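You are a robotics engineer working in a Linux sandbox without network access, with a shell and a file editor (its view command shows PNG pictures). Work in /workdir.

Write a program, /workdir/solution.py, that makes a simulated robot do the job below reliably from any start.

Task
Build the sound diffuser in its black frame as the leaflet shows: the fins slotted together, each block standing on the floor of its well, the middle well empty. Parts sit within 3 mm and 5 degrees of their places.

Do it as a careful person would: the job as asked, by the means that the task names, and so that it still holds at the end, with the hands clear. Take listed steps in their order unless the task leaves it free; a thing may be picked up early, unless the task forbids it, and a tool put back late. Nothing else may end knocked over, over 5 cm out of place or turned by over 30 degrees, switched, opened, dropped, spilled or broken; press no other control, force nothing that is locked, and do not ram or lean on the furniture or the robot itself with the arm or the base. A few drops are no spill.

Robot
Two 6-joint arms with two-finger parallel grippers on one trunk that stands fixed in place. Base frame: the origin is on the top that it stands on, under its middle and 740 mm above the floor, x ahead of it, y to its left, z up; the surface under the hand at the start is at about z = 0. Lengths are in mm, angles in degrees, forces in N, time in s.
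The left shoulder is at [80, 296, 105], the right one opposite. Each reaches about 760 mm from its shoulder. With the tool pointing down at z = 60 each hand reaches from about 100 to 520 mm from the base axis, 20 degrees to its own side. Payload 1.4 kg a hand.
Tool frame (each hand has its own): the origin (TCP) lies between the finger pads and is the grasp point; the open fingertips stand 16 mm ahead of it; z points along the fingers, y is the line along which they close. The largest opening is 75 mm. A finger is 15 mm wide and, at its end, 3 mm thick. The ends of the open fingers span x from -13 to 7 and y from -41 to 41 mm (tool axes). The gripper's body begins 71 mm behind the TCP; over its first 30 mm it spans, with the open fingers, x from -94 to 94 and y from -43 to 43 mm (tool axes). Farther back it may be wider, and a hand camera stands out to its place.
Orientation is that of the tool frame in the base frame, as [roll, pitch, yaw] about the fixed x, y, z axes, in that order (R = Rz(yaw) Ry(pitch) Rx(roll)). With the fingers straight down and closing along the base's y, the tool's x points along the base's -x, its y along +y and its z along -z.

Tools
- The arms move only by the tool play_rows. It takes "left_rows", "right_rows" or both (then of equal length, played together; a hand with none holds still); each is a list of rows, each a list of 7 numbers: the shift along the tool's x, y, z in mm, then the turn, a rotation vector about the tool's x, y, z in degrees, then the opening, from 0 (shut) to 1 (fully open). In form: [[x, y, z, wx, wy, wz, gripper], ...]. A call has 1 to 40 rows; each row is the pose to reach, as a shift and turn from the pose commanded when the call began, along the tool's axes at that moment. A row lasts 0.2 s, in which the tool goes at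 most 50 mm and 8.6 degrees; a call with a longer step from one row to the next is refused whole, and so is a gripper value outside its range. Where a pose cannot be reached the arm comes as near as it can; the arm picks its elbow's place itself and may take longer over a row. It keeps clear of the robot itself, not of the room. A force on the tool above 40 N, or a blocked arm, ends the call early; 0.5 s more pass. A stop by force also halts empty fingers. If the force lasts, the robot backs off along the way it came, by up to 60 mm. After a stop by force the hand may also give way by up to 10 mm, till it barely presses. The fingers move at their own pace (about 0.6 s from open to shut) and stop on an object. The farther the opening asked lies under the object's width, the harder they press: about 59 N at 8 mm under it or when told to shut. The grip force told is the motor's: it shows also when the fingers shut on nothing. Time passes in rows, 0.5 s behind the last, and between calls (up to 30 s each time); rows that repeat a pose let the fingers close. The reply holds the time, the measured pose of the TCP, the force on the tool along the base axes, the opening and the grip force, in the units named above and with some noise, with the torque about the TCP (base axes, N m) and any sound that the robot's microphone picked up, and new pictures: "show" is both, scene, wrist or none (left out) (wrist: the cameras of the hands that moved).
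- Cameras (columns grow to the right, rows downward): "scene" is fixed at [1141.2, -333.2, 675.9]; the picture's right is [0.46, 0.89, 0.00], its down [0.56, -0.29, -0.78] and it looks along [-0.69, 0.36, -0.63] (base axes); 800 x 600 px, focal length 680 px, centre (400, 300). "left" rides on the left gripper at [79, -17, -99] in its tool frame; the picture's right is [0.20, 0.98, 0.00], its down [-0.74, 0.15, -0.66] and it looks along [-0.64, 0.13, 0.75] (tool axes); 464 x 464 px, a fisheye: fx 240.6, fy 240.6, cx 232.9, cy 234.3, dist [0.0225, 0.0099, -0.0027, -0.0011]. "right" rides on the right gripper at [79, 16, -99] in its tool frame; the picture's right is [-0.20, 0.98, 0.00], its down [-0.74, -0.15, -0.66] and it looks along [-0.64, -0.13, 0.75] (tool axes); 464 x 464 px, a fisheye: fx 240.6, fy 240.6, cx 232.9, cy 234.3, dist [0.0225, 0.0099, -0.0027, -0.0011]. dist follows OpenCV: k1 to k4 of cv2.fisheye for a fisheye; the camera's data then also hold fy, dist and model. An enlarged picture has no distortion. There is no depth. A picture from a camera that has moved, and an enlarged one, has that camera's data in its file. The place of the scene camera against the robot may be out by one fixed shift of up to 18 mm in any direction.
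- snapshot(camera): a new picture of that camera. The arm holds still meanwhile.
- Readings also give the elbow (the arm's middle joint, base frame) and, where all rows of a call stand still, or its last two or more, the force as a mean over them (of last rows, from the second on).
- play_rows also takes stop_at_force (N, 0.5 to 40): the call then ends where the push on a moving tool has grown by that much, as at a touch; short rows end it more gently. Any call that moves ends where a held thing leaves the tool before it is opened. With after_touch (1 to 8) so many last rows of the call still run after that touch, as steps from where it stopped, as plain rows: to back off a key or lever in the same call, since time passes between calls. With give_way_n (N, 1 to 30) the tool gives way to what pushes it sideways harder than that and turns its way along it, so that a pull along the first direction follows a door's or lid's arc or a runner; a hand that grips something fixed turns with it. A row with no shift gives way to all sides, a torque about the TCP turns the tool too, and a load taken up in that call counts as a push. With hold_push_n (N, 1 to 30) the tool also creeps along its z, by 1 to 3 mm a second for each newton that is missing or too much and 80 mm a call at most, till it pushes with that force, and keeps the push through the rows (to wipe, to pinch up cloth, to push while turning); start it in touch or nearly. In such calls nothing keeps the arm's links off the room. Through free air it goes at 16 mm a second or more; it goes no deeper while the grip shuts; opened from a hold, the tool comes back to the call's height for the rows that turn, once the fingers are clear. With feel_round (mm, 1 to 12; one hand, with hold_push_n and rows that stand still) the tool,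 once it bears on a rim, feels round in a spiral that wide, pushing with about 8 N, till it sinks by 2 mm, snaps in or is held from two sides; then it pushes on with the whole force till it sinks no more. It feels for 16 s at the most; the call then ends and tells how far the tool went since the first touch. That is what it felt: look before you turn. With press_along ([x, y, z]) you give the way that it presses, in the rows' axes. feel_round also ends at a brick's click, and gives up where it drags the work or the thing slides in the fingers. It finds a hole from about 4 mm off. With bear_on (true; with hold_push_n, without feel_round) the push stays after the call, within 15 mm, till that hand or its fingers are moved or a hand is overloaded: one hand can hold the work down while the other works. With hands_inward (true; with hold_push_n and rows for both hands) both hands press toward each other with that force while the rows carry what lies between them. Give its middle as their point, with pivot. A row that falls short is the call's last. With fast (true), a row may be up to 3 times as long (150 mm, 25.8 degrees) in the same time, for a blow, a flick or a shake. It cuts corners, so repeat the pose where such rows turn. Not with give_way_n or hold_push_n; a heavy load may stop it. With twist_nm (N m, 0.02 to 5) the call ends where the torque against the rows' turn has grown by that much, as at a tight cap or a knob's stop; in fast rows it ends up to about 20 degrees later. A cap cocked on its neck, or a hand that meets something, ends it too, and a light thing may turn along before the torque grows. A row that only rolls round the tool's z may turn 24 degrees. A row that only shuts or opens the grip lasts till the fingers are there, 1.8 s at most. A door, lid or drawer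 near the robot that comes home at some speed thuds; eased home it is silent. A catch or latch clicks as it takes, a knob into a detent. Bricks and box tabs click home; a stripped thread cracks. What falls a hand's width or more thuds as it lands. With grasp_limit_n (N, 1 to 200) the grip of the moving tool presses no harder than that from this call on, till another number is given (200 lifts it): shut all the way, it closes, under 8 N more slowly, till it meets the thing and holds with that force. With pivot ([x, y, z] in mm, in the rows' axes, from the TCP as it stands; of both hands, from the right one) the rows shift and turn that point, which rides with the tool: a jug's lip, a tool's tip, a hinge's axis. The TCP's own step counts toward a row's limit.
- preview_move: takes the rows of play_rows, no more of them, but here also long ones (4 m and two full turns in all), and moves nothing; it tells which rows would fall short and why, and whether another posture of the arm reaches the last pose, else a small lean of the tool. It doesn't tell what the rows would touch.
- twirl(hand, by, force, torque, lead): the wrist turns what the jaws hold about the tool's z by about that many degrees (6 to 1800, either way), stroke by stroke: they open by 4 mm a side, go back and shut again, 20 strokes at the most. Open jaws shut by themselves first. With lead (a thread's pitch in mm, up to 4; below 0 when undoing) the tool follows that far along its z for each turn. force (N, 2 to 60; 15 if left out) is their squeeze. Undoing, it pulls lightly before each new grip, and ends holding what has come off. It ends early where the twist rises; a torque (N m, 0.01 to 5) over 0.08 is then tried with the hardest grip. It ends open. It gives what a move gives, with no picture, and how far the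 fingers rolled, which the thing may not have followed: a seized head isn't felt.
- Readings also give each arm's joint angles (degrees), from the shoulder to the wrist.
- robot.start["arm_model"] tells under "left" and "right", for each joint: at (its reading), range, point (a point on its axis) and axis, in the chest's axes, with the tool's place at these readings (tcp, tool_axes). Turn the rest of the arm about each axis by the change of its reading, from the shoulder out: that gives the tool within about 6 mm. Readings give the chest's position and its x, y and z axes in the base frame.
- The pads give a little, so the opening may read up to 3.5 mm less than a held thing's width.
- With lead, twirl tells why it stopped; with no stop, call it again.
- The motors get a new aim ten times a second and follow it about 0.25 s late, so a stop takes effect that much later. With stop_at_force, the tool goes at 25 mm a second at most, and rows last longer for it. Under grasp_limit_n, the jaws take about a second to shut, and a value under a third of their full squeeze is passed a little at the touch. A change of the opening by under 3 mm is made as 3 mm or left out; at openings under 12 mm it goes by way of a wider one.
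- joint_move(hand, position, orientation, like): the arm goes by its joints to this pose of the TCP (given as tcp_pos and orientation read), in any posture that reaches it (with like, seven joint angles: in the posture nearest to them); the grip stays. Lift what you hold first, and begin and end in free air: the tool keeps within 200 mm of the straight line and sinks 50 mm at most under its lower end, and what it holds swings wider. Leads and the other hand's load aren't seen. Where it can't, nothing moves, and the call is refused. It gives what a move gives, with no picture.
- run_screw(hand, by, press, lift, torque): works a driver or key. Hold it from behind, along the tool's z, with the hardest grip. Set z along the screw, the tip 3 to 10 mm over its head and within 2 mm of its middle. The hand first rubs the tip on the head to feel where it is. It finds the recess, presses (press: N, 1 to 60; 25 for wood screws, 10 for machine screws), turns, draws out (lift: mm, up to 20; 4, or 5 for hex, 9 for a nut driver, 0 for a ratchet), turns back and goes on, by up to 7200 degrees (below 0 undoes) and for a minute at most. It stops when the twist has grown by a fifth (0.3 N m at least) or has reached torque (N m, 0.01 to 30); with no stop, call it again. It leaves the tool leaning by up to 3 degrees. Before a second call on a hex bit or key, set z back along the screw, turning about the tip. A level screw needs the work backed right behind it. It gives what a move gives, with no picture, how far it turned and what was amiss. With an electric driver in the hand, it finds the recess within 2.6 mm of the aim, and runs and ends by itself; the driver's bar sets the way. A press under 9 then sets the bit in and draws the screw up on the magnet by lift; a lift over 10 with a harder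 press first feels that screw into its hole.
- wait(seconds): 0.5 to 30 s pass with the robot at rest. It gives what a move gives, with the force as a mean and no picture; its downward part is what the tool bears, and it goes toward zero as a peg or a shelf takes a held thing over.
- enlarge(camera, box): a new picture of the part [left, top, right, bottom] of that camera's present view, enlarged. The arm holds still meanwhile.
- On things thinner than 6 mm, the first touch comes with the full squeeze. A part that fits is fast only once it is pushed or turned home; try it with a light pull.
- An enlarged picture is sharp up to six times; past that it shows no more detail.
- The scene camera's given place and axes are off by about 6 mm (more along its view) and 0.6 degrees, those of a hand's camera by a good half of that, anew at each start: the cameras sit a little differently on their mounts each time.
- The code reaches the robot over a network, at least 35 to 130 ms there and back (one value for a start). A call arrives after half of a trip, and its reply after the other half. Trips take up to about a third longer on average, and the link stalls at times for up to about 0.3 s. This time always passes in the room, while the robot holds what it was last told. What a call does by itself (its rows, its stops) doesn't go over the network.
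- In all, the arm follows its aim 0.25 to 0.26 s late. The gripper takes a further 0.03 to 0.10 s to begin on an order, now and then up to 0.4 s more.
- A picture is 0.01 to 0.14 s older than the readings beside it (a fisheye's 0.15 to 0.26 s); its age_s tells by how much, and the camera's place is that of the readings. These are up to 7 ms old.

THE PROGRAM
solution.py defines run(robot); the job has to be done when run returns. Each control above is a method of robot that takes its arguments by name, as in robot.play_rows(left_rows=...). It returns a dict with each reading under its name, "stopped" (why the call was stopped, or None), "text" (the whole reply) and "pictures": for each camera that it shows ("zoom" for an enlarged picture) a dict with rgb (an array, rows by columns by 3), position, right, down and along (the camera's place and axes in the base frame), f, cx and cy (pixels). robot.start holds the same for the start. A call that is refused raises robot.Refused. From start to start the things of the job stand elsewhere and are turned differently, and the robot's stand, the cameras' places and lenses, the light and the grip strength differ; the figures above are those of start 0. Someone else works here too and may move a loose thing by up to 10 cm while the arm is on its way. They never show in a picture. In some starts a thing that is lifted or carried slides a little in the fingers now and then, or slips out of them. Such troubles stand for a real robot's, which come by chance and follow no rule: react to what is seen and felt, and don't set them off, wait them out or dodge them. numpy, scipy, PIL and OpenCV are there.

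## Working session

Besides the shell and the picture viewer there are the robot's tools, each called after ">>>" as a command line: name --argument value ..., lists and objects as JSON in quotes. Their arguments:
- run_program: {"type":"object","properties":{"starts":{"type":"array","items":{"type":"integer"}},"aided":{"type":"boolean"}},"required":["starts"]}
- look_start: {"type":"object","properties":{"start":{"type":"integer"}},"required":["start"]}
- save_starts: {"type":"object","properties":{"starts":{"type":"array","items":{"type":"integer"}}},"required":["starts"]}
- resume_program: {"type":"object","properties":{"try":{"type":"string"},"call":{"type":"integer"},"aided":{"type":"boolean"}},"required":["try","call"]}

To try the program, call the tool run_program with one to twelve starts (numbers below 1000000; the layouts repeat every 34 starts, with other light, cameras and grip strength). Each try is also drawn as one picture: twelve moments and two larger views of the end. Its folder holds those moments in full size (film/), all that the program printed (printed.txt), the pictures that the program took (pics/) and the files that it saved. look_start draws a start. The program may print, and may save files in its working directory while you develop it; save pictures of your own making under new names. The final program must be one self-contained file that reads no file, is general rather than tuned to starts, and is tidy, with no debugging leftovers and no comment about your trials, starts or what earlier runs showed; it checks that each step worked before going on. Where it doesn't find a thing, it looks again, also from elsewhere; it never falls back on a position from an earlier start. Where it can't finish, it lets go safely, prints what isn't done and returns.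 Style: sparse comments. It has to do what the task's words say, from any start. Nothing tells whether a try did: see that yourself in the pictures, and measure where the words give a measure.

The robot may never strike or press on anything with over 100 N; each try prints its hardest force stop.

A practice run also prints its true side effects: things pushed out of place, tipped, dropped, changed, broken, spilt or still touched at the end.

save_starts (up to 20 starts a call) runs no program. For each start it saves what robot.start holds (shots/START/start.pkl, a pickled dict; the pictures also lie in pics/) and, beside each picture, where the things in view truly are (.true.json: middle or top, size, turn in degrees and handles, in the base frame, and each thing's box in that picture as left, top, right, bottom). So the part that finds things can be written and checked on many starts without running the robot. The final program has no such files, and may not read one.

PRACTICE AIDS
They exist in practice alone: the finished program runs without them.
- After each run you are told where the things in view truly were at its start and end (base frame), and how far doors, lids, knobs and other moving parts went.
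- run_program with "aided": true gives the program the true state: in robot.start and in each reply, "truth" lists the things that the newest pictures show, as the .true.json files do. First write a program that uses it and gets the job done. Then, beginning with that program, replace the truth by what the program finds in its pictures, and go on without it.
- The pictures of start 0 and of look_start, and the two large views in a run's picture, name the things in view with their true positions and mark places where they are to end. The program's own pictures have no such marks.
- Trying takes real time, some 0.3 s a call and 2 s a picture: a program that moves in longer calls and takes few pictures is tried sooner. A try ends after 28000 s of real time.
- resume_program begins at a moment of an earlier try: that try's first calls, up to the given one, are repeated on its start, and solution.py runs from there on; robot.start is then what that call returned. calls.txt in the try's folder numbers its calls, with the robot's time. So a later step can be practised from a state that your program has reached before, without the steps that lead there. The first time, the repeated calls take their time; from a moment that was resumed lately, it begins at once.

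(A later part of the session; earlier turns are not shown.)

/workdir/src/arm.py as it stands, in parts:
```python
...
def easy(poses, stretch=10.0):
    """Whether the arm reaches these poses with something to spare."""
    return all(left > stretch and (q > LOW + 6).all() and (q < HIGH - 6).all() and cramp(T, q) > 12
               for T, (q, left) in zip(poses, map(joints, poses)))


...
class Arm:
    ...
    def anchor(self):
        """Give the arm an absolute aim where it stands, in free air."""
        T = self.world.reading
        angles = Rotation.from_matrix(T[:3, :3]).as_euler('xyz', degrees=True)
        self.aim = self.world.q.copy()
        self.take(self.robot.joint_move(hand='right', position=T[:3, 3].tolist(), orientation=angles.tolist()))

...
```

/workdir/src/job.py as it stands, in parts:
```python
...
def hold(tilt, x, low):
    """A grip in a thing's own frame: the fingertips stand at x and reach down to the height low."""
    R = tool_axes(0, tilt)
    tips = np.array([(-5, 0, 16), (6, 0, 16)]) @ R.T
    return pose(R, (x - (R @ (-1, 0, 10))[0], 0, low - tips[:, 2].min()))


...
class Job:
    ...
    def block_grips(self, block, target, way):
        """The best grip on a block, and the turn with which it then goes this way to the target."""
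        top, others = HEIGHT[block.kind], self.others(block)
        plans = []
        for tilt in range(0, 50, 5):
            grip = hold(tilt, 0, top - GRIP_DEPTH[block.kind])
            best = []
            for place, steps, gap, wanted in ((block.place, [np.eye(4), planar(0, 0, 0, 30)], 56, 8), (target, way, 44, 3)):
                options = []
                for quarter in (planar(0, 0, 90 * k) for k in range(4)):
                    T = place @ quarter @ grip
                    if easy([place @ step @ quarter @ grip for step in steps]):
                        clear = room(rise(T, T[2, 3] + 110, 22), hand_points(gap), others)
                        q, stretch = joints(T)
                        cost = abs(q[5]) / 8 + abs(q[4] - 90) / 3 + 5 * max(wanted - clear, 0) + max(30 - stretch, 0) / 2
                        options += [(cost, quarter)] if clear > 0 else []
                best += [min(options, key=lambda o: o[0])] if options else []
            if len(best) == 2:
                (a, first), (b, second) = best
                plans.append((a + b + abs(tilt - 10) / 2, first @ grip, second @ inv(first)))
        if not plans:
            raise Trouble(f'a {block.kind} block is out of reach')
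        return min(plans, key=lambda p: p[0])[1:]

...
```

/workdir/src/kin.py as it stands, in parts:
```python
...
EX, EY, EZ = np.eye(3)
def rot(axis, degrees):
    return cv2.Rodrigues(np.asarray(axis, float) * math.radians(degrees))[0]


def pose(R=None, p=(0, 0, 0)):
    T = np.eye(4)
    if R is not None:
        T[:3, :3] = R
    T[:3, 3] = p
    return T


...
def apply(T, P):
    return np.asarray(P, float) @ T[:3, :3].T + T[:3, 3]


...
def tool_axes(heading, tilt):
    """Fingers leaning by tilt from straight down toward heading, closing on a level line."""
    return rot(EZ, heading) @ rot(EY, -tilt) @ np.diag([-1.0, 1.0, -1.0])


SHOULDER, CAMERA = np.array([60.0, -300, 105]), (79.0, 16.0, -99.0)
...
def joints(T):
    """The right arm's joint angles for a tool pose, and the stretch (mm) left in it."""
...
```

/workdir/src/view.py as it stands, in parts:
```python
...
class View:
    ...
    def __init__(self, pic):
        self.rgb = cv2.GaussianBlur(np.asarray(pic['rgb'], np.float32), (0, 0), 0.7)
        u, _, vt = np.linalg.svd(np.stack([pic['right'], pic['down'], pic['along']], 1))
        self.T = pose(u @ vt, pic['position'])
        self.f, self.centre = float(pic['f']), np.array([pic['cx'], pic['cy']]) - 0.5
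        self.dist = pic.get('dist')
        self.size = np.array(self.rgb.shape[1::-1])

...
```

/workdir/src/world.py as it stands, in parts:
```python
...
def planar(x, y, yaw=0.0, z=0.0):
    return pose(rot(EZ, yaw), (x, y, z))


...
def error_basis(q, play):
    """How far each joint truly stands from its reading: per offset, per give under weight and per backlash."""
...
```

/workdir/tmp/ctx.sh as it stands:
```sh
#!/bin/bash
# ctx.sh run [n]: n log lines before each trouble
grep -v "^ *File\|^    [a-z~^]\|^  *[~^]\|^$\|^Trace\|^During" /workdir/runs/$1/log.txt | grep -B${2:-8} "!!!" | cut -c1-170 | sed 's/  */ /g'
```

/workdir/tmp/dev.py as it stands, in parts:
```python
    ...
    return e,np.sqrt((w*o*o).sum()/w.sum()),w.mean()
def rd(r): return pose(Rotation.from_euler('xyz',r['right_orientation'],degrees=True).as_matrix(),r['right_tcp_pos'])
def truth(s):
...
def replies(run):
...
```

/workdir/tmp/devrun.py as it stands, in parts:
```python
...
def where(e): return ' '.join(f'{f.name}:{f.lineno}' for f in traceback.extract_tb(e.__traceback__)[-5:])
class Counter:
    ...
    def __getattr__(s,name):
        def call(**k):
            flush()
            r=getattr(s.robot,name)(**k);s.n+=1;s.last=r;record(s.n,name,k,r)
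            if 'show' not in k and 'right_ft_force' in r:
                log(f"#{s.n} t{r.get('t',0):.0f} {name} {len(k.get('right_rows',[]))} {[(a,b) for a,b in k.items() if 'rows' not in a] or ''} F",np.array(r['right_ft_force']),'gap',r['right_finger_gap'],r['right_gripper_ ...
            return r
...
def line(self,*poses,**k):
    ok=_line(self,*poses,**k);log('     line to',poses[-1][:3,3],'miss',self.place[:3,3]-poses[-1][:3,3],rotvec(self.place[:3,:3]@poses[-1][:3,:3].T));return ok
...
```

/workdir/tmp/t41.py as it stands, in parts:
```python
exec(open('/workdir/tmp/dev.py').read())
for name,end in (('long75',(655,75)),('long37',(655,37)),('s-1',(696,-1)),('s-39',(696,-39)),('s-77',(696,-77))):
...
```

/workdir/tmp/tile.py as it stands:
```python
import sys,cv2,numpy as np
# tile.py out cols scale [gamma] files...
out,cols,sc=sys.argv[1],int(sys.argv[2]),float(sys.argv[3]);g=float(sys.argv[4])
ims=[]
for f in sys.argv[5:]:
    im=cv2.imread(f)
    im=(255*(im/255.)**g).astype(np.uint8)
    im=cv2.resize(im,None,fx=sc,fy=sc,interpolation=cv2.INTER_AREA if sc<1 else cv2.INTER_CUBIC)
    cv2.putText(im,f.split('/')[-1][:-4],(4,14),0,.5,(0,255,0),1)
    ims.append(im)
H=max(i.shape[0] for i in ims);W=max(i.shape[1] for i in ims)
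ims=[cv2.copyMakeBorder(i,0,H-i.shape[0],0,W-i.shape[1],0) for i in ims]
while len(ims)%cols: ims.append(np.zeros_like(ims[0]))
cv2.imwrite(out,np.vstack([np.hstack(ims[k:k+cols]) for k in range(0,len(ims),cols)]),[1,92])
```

View /tmp/a.png

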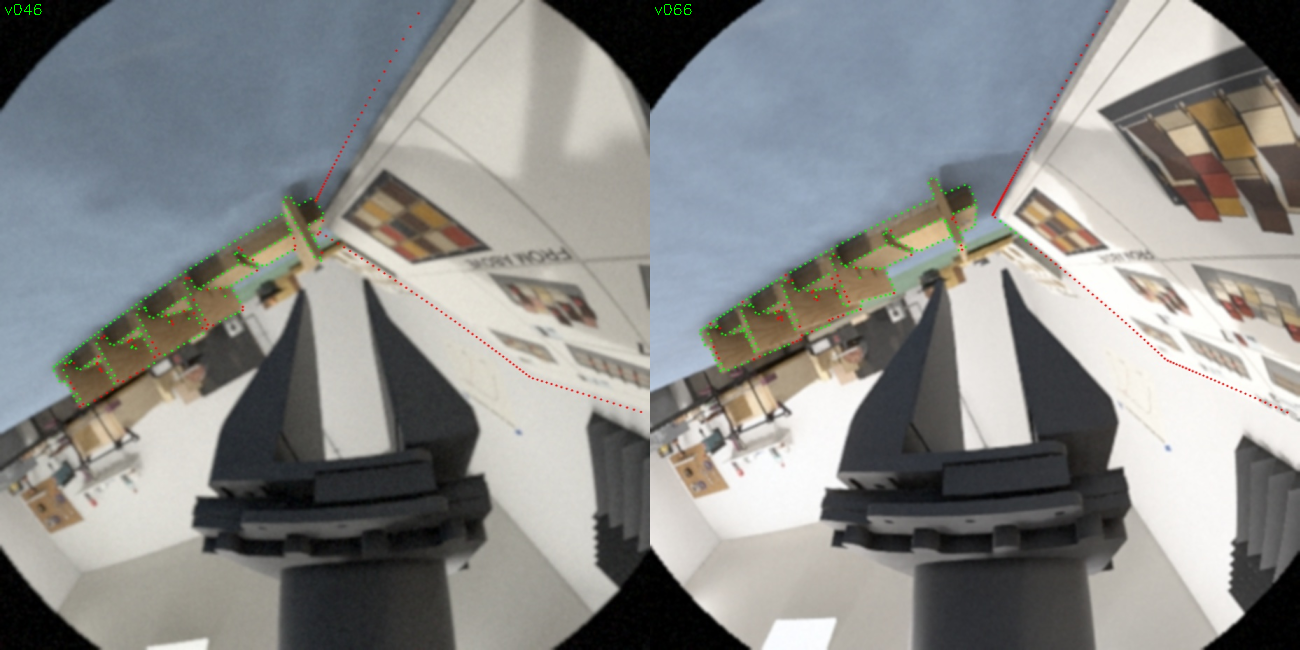

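```bash
cd /workdir && tmp/ctx.sh 026_start3 20 | head -22; echo; grep -n "REL\|=== fill\|look at" runs/026_start4/log.txt | tail -42 | cut -c1-120 | sed 's/  */ /g'
```

```text
=== saved 166 in
=== fill short [-61.5 0. ]
#167 t326 play_rows 25 F [ 1.2 -0.3 2.2] gap 23.8 0.0 
#168 look at [659.34 1.82 63.27]
 fit rack q0.57 n339 [-0.44 -0.08 -0.31] [-0.11 -0.03 -0.11]
 fit short q0.49 n29 [ 0.29 0.06 -0.18] [-0.06 -0.06 -0.05]
#169 t329 play_rows 8 F [-14.3 -6.6 -0.3] gap 23.8 0.0 
 line to [681.9 2.52 39. ] miss [-0.41 2.27 1.92] [ 0.29 -0.41 -0.12]
#170 t331 play_rows 1 [('grasp_limit_n', 8)] F [-3.7 -1.7 2.9] gap 3.6 23.2 
#171 t334 play_rows 10 F [5.6 2.9 1.2] gap 3.1 20.3 
 line to [624.41 1.15 40.73] miss [ 6.61 -2.1 6.53] [ 0.59 -1.43 -0.83]
#172 t336 play_rows 1 [('grasp_limit_n', 200)] F [-0.8 -0.7 -0.2] gap 24.1 0.0 
#173 t337 play_rows 4 F [-8.1 -5.5 -0.4] gap 24.1 0.1 
 line to [628.67 4.35 40.58] miss [ 0.75 -0.11 0.75] [ 0.22 -0.19 -0.05]
#174 look at [629.48 4.3 41.53]
 fit rack q0.51 n214 [ 0.09 -0.17 0.16] [0.01 0.01 0.06]
 fit short q0.12 n45 [-1.06 0.2 -2.84] [-0.26 -0.67 -0.27]
#175 t339 play_rows 4 F [-3.4 -1.9 -0.6] gap 24.1 0.1 
 line to [642.67 4.34 32.58] miss [-0.95 2.86 2.9 ] [ 0.01 -0.52 0.23]
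#176 t340 play_rows 1 F [-7.3 -4.7 -0.8] gap 0.0 45.0 
!!! TROUBLE the fingers missed a fin work:1304 fill:1401 fill:1275 take_fin:1185
--

470: REL near [ 2.52 -0.08 13.15] far [ 1.78 0.7 26.91] roll -0.03
473: REL near [-0.26 0.29 0.12] far [-0.26 -0.18 0.55] roll -0.42
474:#180 look at [ 417.41 -209.29 54.31]
479: REL near [-0.47 0.45 0.41] far [-0.47 -0.26 0.88] roll -0.42
486:=== fill maple [82. 0.]
488:#185 look at [ 239.27 -199.14 94.6 ]
497: REL [-9.19 -3.23 54.6 ] [-0.12 0.36 -0.01]
498:#190 look at [ 544.06 -233.44 124.03]
503: REL [-8.64 -2.77 54.46] [-0.73 1.67 -0.12]
506: REL [ 0.05 0.6 41.74] [ 4.35 0.43 -0.1 ]
507:#192 look at [ 551.36 -235.71 110.91]
512: REL [-2.19 0.06 41.87] [ 4.22 5.84 -0.02]
515: REL [ 1.8 -1.86 13.43] [ 0.11 -1.66 -0.32]
516:#194 look at [ 549.55 -233.54 80.97]
521: REL [ 4.48 -0.72 15.18] [ 0.07 -9.3 -0.36]
524: REL [-13.27 -2.74 55.16] [-0.26 0.18 0.34]
525:#196 look at [ 540.65 -233.06 124.04]
530: REL [-12.55 -3.19 53.7 ] [-0.38 2.35 0.17]
533: REL [ 0.07 1.25 41.19] [4.54 0.91 0.21]
534:#198 look at [ 551.87 -235.63 110.4 ]
539: REL [-2.5 0.82 41.18] [4.45 6.64 0.28]
542: REL [ 2.2 -2.14 13.49] [-0.03 -1.62 -0.26]
543:#200 look at [ 549.61 -234.23 80.7 ]
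548: REL [ 3.77 -0.76 15.21] [-0.05 -9.66 -0.2 ]
551: REL [-13.11 -2.18 55.27] [0.02 0.14 0.48]
552:#202 look at [ 541.77 -233.37 123.51]
557: REL [-11.05 -2.77 53.4 ] [-0.1 2.36 0.31]
560: REL [-0.73 1.58 41.4 ] [4.44 0.81 0.11]
561:#204 look at [ 550.9 -235.48 110.51]
566: REL [-3.28 1.12 41.3 ] [4.41 6.37 0.23]
569: REL [ 2.73 -1.3 13.69] [ 0.28 -1.62 -0.08]
570:#206 look at [ 550.23 -234.27 81.11]
575: REL [ 4.66 -0.55 15.41] [ 0.29 -9.45 -0.01]
578: REL [-12.97 -2.78 55.53] [-0.37 -0. -0.1 ]
579:#208 look at [ 540.87 -233.56 124.6 ]
584: REL [-12.03 -3.01 54.56] [-0.31 2.18 -0.09]
587: REL [ 0.33 1.29 41.54] [ 4.51 0.62 -0.07]
588:#210 look at [ 551.65 -236.18 110.86]
593: REL [-2.17 0.73 41.8 ] [4.52 6.24 0.07]
596: REL [ 2.35 -1.27 13.87] [ 0.55 -1.67 -0.24]
597:#212 look at [ 549.89 -234.49 81.29]
602: REL [ 4.56 -0.9 15.43] [ 0.4 -9.62 -0.44]
```

```bash
cd /workdir && python tmp/tile.py /tmp/a.png 3 0.55 1.0 runs/026_start4/v190.jpg runs/026_start4/v192.jpg runs/026_start4/v194.jpg runs/026_start3/v168.jpg runs/026_start3/v174.jpg runs/026_start4/v185.jpg; sed -n 486,522p runs/026_start4/log.txt | cut -c1-130 | sed 's/  */ /g'
```

```text
=== fill maple [82. 0.]
#184 t348 play_rows 16 F [2.8 0. 2.4] gap 58.3 0.1 
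#185 look at [ 239.27 -199.14 94.6 ]
 fit maple q0.75 n78 [ 2.76 -0.51 -1.07] [ 0.22 -0.34 0.48]
 fit maple q0.75 n78 [ 2.87 -0.53 -1.21] [ 0.22 -0.3 0.51]
#186 t351 play_rows 6 F [-0.8 1.1 2.2] gap 58.3 0.1 
 line to [ 240.18 -199.17 54.09] miss [-1.71 0.29 -2.02] [-0.16 0.44 0.36]
#187 t353 play_rows 1 F [0.3 1.7 2.6] gap 35.1 53.9 
#188 t354 play_rows 2 F [ 0.8 -0.1 -2.2] gap 35.1 54.0 
 line to [ 238.13 -198.97 76.29] miss [-0.04 0.09 0.47] [ 0.08 -0.09 0.11]
#189 t357 play_rows 16 F [-11.2 -1.5 -4.5] gap 35.1 53.9 
 REL [-9.19 -3.23 54.6 ] [-0.12 0.36 -0.01]
#190 look at [ 544.06 -233.44 124.03]
 fit frame q0.65 n901 [-0.43 -0.91 0.09] [0.05 0.13 0.11]
 fit frame q0.65 n900 [-0.43 -0.92 0.06] [0.07 0.1 0.14]
 fit maple q0.76 n71 [ 0.5 -0.55 -0.42] [-0.48 1.56 0. ]
 fit maple q0.75 n71 [ 0.49 -0.51 -0.42] [-0.46 1.62 0.08]
 REL [-8.64 -2.77 54.46] [-0.73 1.67 -0.12]
#191 t360 play_rows 4 F [7.4 2.3 1.9] gap 35.1 53.9 
 line to [ 553.04 -235.12 114.72] miss [-1.69 -0.42 -3.72] [-0.56 0.55 -0.08]
 REL [ 0.05 0.6 41.74] [ 4.35 0.43 -0.1 ]
#192 look at [ 551.36 -235.71 110.91]
 fit frame q0.63 n920 [0.04 0.29 0.69] [ 0.01 -0.02 -0.11]
 fit frame q0.63 n921 [0.05 0.28 0.68] [-0. -0.02 -0.12]
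 fit maple q0.69 n71 [-0.08 -0.35 -0.04] [-0.38 0.25 -0.11]
 fit maple q0.73 n68 [-2.25 0.19 0.8 ] [0.97 5.3 0.2 ]
 REL [-2.19 0.06 41.87] [ 4.22 5.84 -0.02]
#193 t367 play_rows 27 F [ 0.5 0.1 10.4] gap 35.1 54.2 
 line to [ 549.2 -231.78 59.77] miss [-0.02 -1.92 21.1 ] [-0.22 -1.65 -0.32]
 REL [ 1.8 -1.86 13.43] [ 0.11 -1.66 -0.32]
#194 look at [ 549.55 -233.54 80.97]
 fit frame q0.60 n1015 [-0.74 -0.76 -1.46] [0.16 0.05 0.05]
 fit frame q0.60 n1015 [-0.75 -0.76 -1.45] [0.17 0.06 0.06]
 fit maple q0.45 n42 [-0.19 0.02 0.2 ] [ 0.02 -0.68 0.09]
 fit maple q0.56 n44 [ 1.77 -0.39 0.09] [-1.42 -7.34 -0.05]
 REL [ 4.48 -0.72 15.18] [ 0.07 -9.3 -0.36]
#195 t370 play_rows 6 F [-1.6 0.2 -1. ] gap 35.1 54.1 
```

View /tmp/a.png

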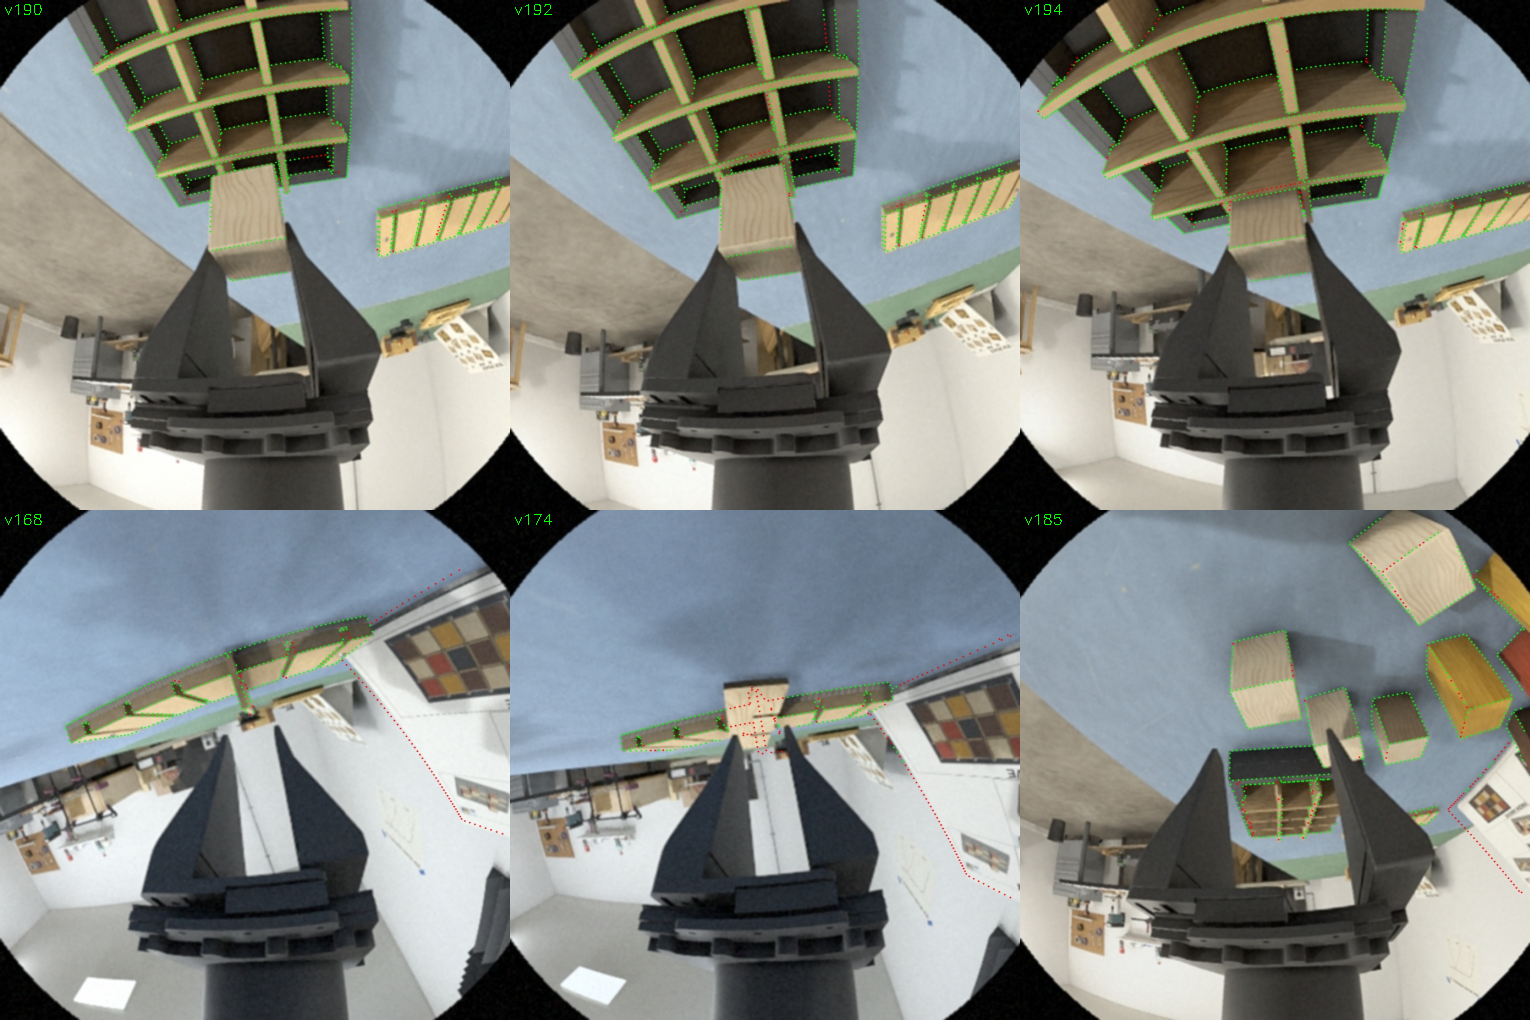

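```bash
cd /workdir && python - <<'E'
import cv2,numpy as np
ims=[cv2.resize(cv2.imread(f'runs/026_start4/v{n}.jpg')[250:540,330:580],None,fx=1.6,fy=1.6,interpolation=cv2.INTER_CUBIC) for n in (190,192,194,196,198,200)]
cv2.imwrite('/tmp/a.png',np.vstack([np.hstack(ims[:3]),np.hstack(ims[3:])]))
E
```

```text
(no output)
```

View /tmp/a.png

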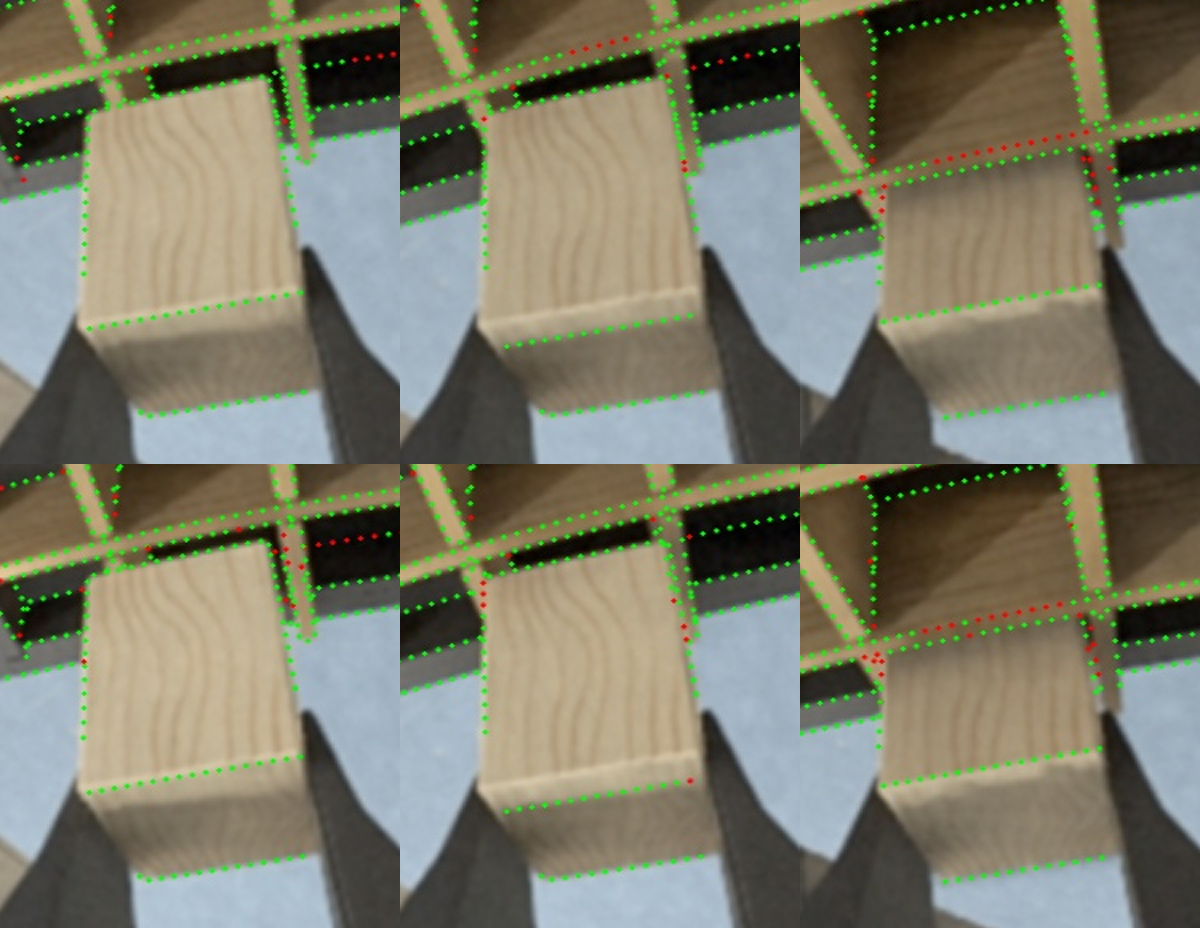

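```bash
cd /workdir && cat > tmp/t42.py <<'E'
exec(open('/workdir/tmp/dev.py').read())
import matplotlib;matplotlib.use('Agg');import matplotlib.pyplot as plt
def collect(run):
    out=[];aim=None
    for n,name,k,r in replies(run):
        q=joints(rd(r))[0]
        if name=='joint_move': aim=pose(Rotation.from_euler('xyz',k['orientation'],degrees=True).as_matrix(),k['position'])
        elif name=='play_rows' and 'right_rows' in k and aim is not None:
            way=[aim]+[aim@pose(Rotation.from_rotvec(np.radians(w[3:6])).as_matrix(),w[:3]) for w in k['right_rows']]
            Q=np.array([joints(T)[0] for T in way]);aim=way[-1]
            if r['stopped'] or 'out of reach' in r['text']: aim=rd(r)
            elif len(Q)>2:
                trav=np.zeros(6);last=np.zeros(6)
                for d in np.diff(Q,axis=0):
                    trav=np.where(d*trav<0,0,trav)+d
                B=error_basis(q,np.zeros(6));tau=np.r_[0,np.diag(B[1:,6:11])]
                out.append(np.r_[Q[-1]-q,trav,tau,Q[-1]-Q[-2],q,r['right_ft_force'],r['right_finger_gap']])
    return np.array(out)
if __name__=='__main__':
  fig,ax=plt.subplots(2,4,figsize=(18,9))
  for run,c in zip(['026_start1','026_start2','026_start3','026_start4'],'rgbk'):
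    D=collect(run)
    for j in range(4):
        ok=np.abs(D[:,6+j])>2.5
        ax[0,j].scatter(D[ok,12+j] if j else D[ok,13],D[ok,j],c=c,s=np.where(D[ok,6+j]>0,25,6));ax[0,j].set_ylim(-2.5,2.5);ax[0,j].grid(True);ax[0,j].set_title(f'J{j+1} aim-q vs torque (big: +)')
        ax[1,j].scatter(D[ok,18+j],D[ok,j],c=c,s=10);ax[1,j].set_ylim(-2.5,2.5);ax[1,j].grid(True);ax[1,j].set_title('vs last step')
  plt.tight_layout();plt.savefig('/tmp/a.png',dpi=80)
E
python tmp/t42.py
```

```text
Traceback (most recent call last):
  File "/workdir/tmp/t42.py", line 2, in <module>
    import matplotlib;matplotlib.use('Agg');import matplotlib.pyplot as plt
    ^^^^^^^^^^^^^^^^^
ModuleNotFoundError: No module named 'matplotlib'
```

View /tmp/a.png

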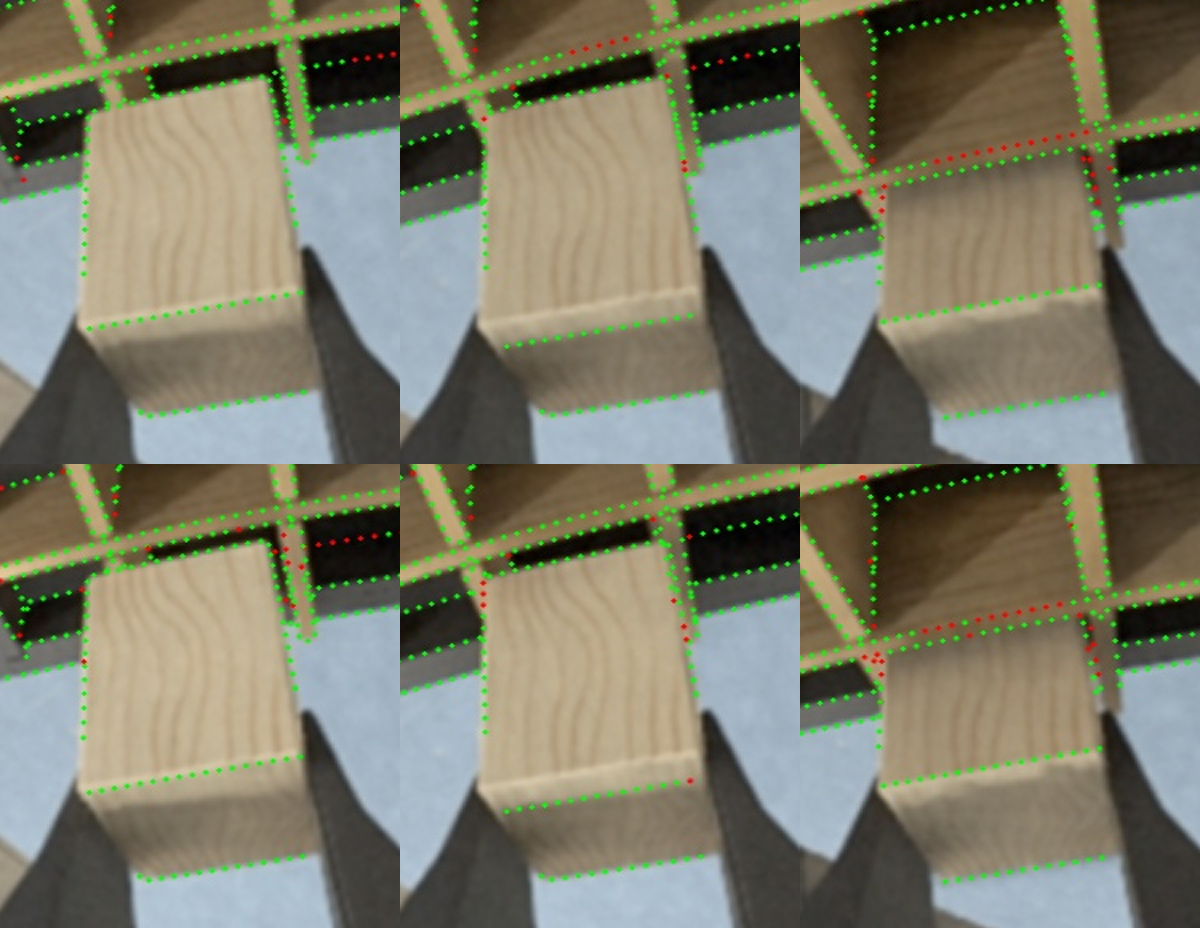

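```bash
cd /workdir && cat >> tmp/dev.py <<'E'
def scatter(sets,xr,yr,title='',w=380,h=300):
    im=np.full((h,w,3),255,np.uint8)
    X=lambda x:int((x-xr[0])/(xr[1]-xr[0])*w);Y=lambda y:int(h-(y-yr[0])/(yr[1]-yr[0])*h)
    for v in np.arange(math.ceil(yr[0]),yr[1],max(1,round((yr[1]-yr[0])/8))): cv2.line(im,(0,Y(v)),(w,Y(v)),(220,220,220));cv2.putText(im,f'{v:g}',(2,Y(v)),0,.35,(0,0,0))
    for v in np.linspace(*xr,5)[1:-1]: cv2.line(im,(X(v),0),(X(v),h),(220,220,220));cv2.putText(im,f'{v:.3g}',(X(v),h-4),0,.35,(0,0,0))
    for (x,y),c in zip(sets,[(0,0,255),(0,160,0),(255,0,0),(0,0,0),(0,160,255),(200,0,200)]*5):
        for a,b in zip(x,y): cv2.circle(im,(X(a),Y(b)),2,c,-1)
    cv2.putText(im,title,(30,14),0,.45,(0,0,0));cv2.rectangle(im,(0,0),(w-1,h-1),(0,0,0));return im
E
python - <<'E'
s=open('/workdir/tmp/t42.py').read()
s=s.replace("import matplotlib;matplotlib.use('Agg');import matplotlib.pyplot as plt\n","")
s=s[:s.index("if __name__")]+'''if __name__=='__main__':
  Ds=[collect(f'026_start{i}') for i in (1,2,3,4)];rows=[[],[]]
  for j in range(4):
    S=[D[np.abs(D[:,6+j])>2.5] for D in Ds];c=12+max(j,1);al=np.concatenate([D[:,c] for D in S])
    rows[0].append(scatter([(D[:,c],D[:,j]) for D in S],(al.min()-.2,al.max()+.2),(-2.5,2.5),f'J{j+1} aim-q vs torque'))
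    rows[1].append(scatter([(D[:,18+j],D[:,j]) for D in S],(-6,6),(-2.5,2.5),'vs last step'))
  cv2.imwrite('/tmp/a.png',np.vstack([np.hstack(r) for r in rows]))
'''
open('/workdir/tmp/t42.py','w').write(s)
E
python tmp/t42.py
```

```text
Traceback (most recent call last):
  File "/workdir/tmp/t42.py", line 19, in <module>
    Ds=[collect(f'026_start{i}') for i in (1,2,3,4)];rows=[[],[]]
        ~~~~~~~^^^^^^^^^^^^^^^^^
  File "/workdir/tmp/t42.py", line 5, in collect
    q=joints(rd(r))[0]
             ~~^^^
  File "<string>", line 22, in rd
KeyError: 'right_orientation'
```

View /tmp/a.png

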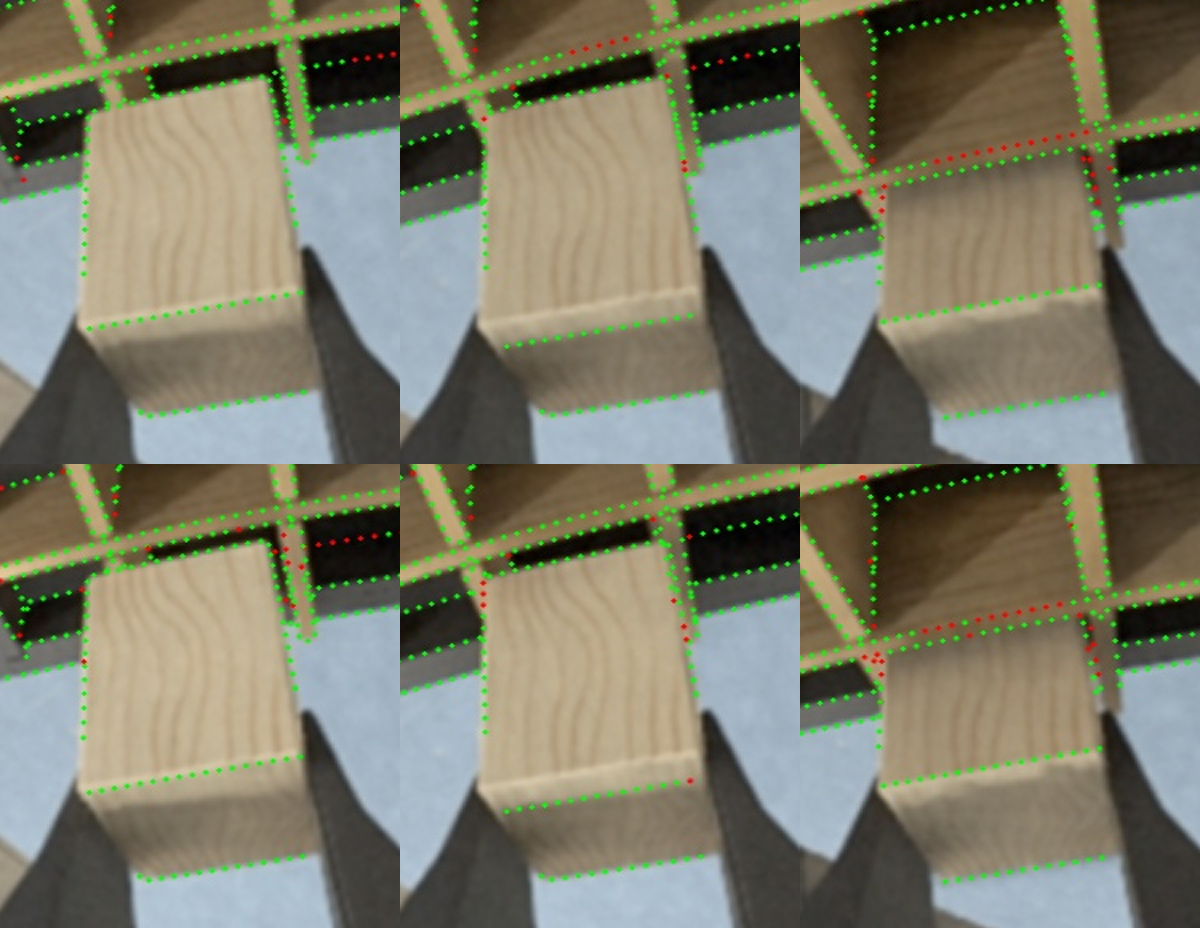

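```bash
cd /workdir && sed -i "s/        q=joints(rd(r))\[0\]/        if 'right_orientation' not in r: continue\n        q=joints(rd(r))[0]/" tmp/t42.py && python tmp/t42.py && echo ok
```

```text
ok
```

View /tmp/a.png

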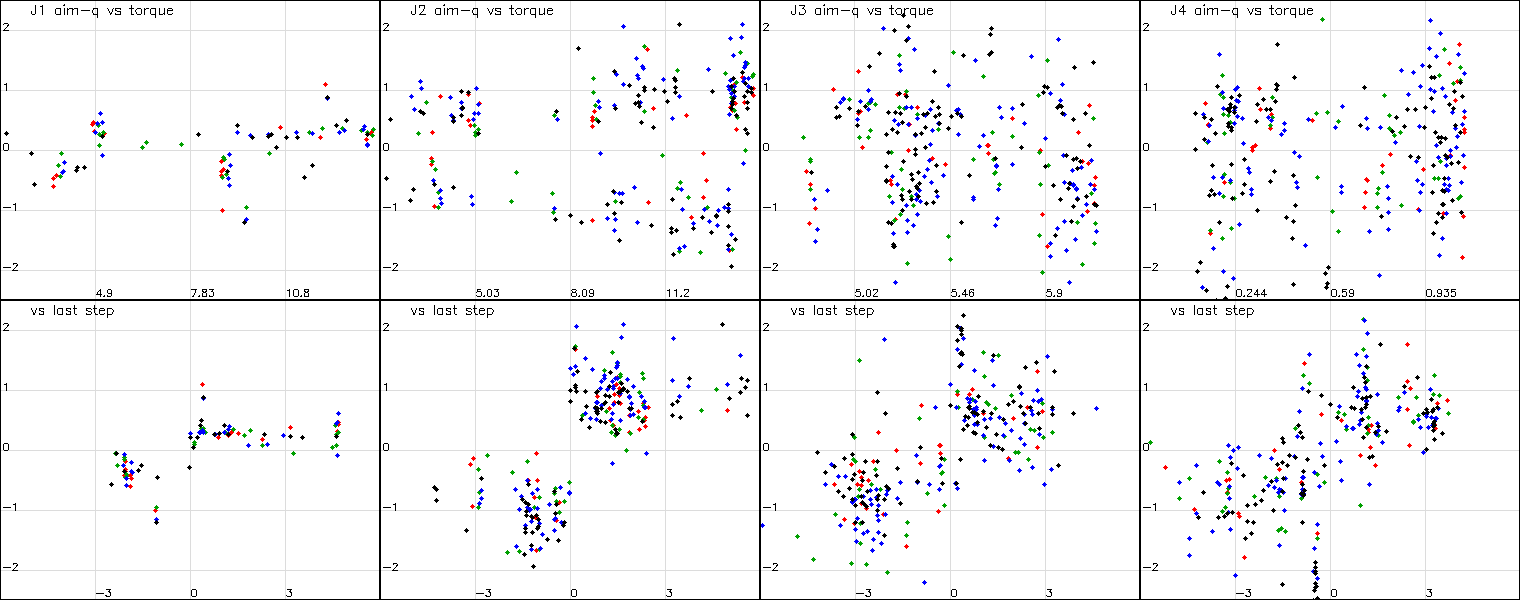

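```bash
cd /workdir && cat > tmp/t41.py <<'E'
exec(open('/workdir/tmp/dev.py').read())
for name,end in (('long75',(655,75)),('long37',(655,37)),('s-1',(696,-1)),('s-39',(696,-39)),('s-77',(696,-77)),('s-115',(696,-115))):
  for depth,low in ((9,8),(11,9)):
    corner=np.array([end[0]+depth,end[1],39-low]);res=[]
    for roll in (0,3,5):
        for skew,tilt in itertools.product(range(0,40,1),range(66,50,-1)):
            R=rot(EX,roll)@tool_axes(skew,tilt);T=pose(R,corner-16*R[:,2])
            if apply(T,CAMERA)[2]>22 and easy([T],4): res.append((roll,skew,tilt));break
    print(name,depth,low,res,end=' ')
  print()
  for tilt,x,low in ((52,17,13),(54,17,15),(55,17,17),(56,17,19)):
    g=hold(tilt,x,low);pull=next(d for d in range(0,150,1) if easy([planar(end[0]-d,end[1],0,5)@g],4))
    print('    ',tilt,x,low,'pull',pull,'cam at stand',apply(g,CAMERA)[2].round(1),'tcp',g[:3,3],end='')
  print()
E
python tmp/t41.py
```

```text
long75 9 8 [(0, 15, 59), (3, 10, 59), (5, 8, 59)] long75 11 9 [(0, 20, 58), (3, 14, 58), (5, 11, 58)] 
     52 17 13 pull 71 cam at stand 26.3 tcp [ 8.5   0.   27.58]     54 17 15 pull 62 cam at stand 23.5 tcp [ 8.32  0.   29.26]     55 17 17 pull 58 cam at stand 23.2 tcp [ 8.23  0.   31.09]     56 17 19 pull 54 cam at stand 22.8 tcp [ 8.15  0.   32.92]
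long37 9 8 [(0, 0, 59), (3, 0, 59), (5, 0, 59)] long37 11 9 [(0, 2, 58), (3, 0, 59), (5, 0, 59)] 
     52 17 13 pull 38 cam at stand 26.3 tcp [ 8.5   0.   27.58]     54 17 15 pull 29 cam at stand 23.5 tcp [ 8.32  0.   29.26]     55 17 17 pull 25 cam at stand 23.2 tcp [ 8.23  0.   31.09]     56 17 19 pull 22 cam at stand 22.8 tcp [ 8.15  0.   32.92]
s-1 9 8 [(0, 8, 59), (3, 4, 59), (5, 2, 59)] s-1 11 9 [(0, 14, 58), (3, 9, 58), (5, 3, 59)] 
     52 17 13 pull 51 cam at stand 26.3 tcp [ 8.5   0.   27.58]     54 17 15 pull 43 cam at stand 23.5 tcp [ 8.32  0.   29.26]     55 17 17 pull 39 cam at stand 23.2 tcp [ 8.23  0.   31.09]     56 17 19 pull 36 cam at stand 22.8 tcp [ 8.15  0.   32.92]
s-39 9 8 [(0, 0, 59), (3, 0, 59), (5, 0, 59)] s-39 11 9 [(0, 0, 58), (3, 0, 59), (5, 0, 59)] 
     52 17 13 pull 29 cam at stand 26.3 tcp [ 8.5   0.   27.58]     54 17 15 pull 21 cam at stand 23.5 tcp [ 8.32  0.   29.26]     55 17 17 pull 17 cam at stand 23.2 tcp [ 8.23  0.   31.09]     56 17 19 pull 13 cam at stand 22.8 tcp [ 8.15  0.   32.92]
s-77 9 8 [(0, 0, 59), (3, 0, 59), (5, 0, 59)] s-77 11 9 [(0, 0, 58), (3, 0, 59), (5, 0, 59)] 
     52 17 13 pull 10 cam at stand 26.3 tcp [ 8.5   0.   27.58]     54 17 15 pull 2 cam at stand 23.5 tcp [ 8.32  0.   29.26]     55 17 17 pull 0 cam at stand 23.2 tcp [ 8.23  0.   31.09]     56 17 19 pull 0 cam at stand 22.8 tcp [ 8.15  0.   32.92]
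s-115 9 8 [(0, 0, 59), (3, 0, 59), (5, 0, 59)] s-115 11 9 [(0, 0, 58), (3, 0, 59), (5, 0, 59)] 
     52 17 13 pull 0 cam at stand 26.3 tcp [ 8.5   0.   27.58]     54 17 15 pull 0 cam at stand 23.5 tcp [ 8.32  0.   29.26]     55 17 17 pull 0 cam at stand 23.2 tcp [ 8.23  0.   31.09]     56 17 19 pull 0 cam at stand 22.8 tcp [ 8.15  0.   32.92]
```

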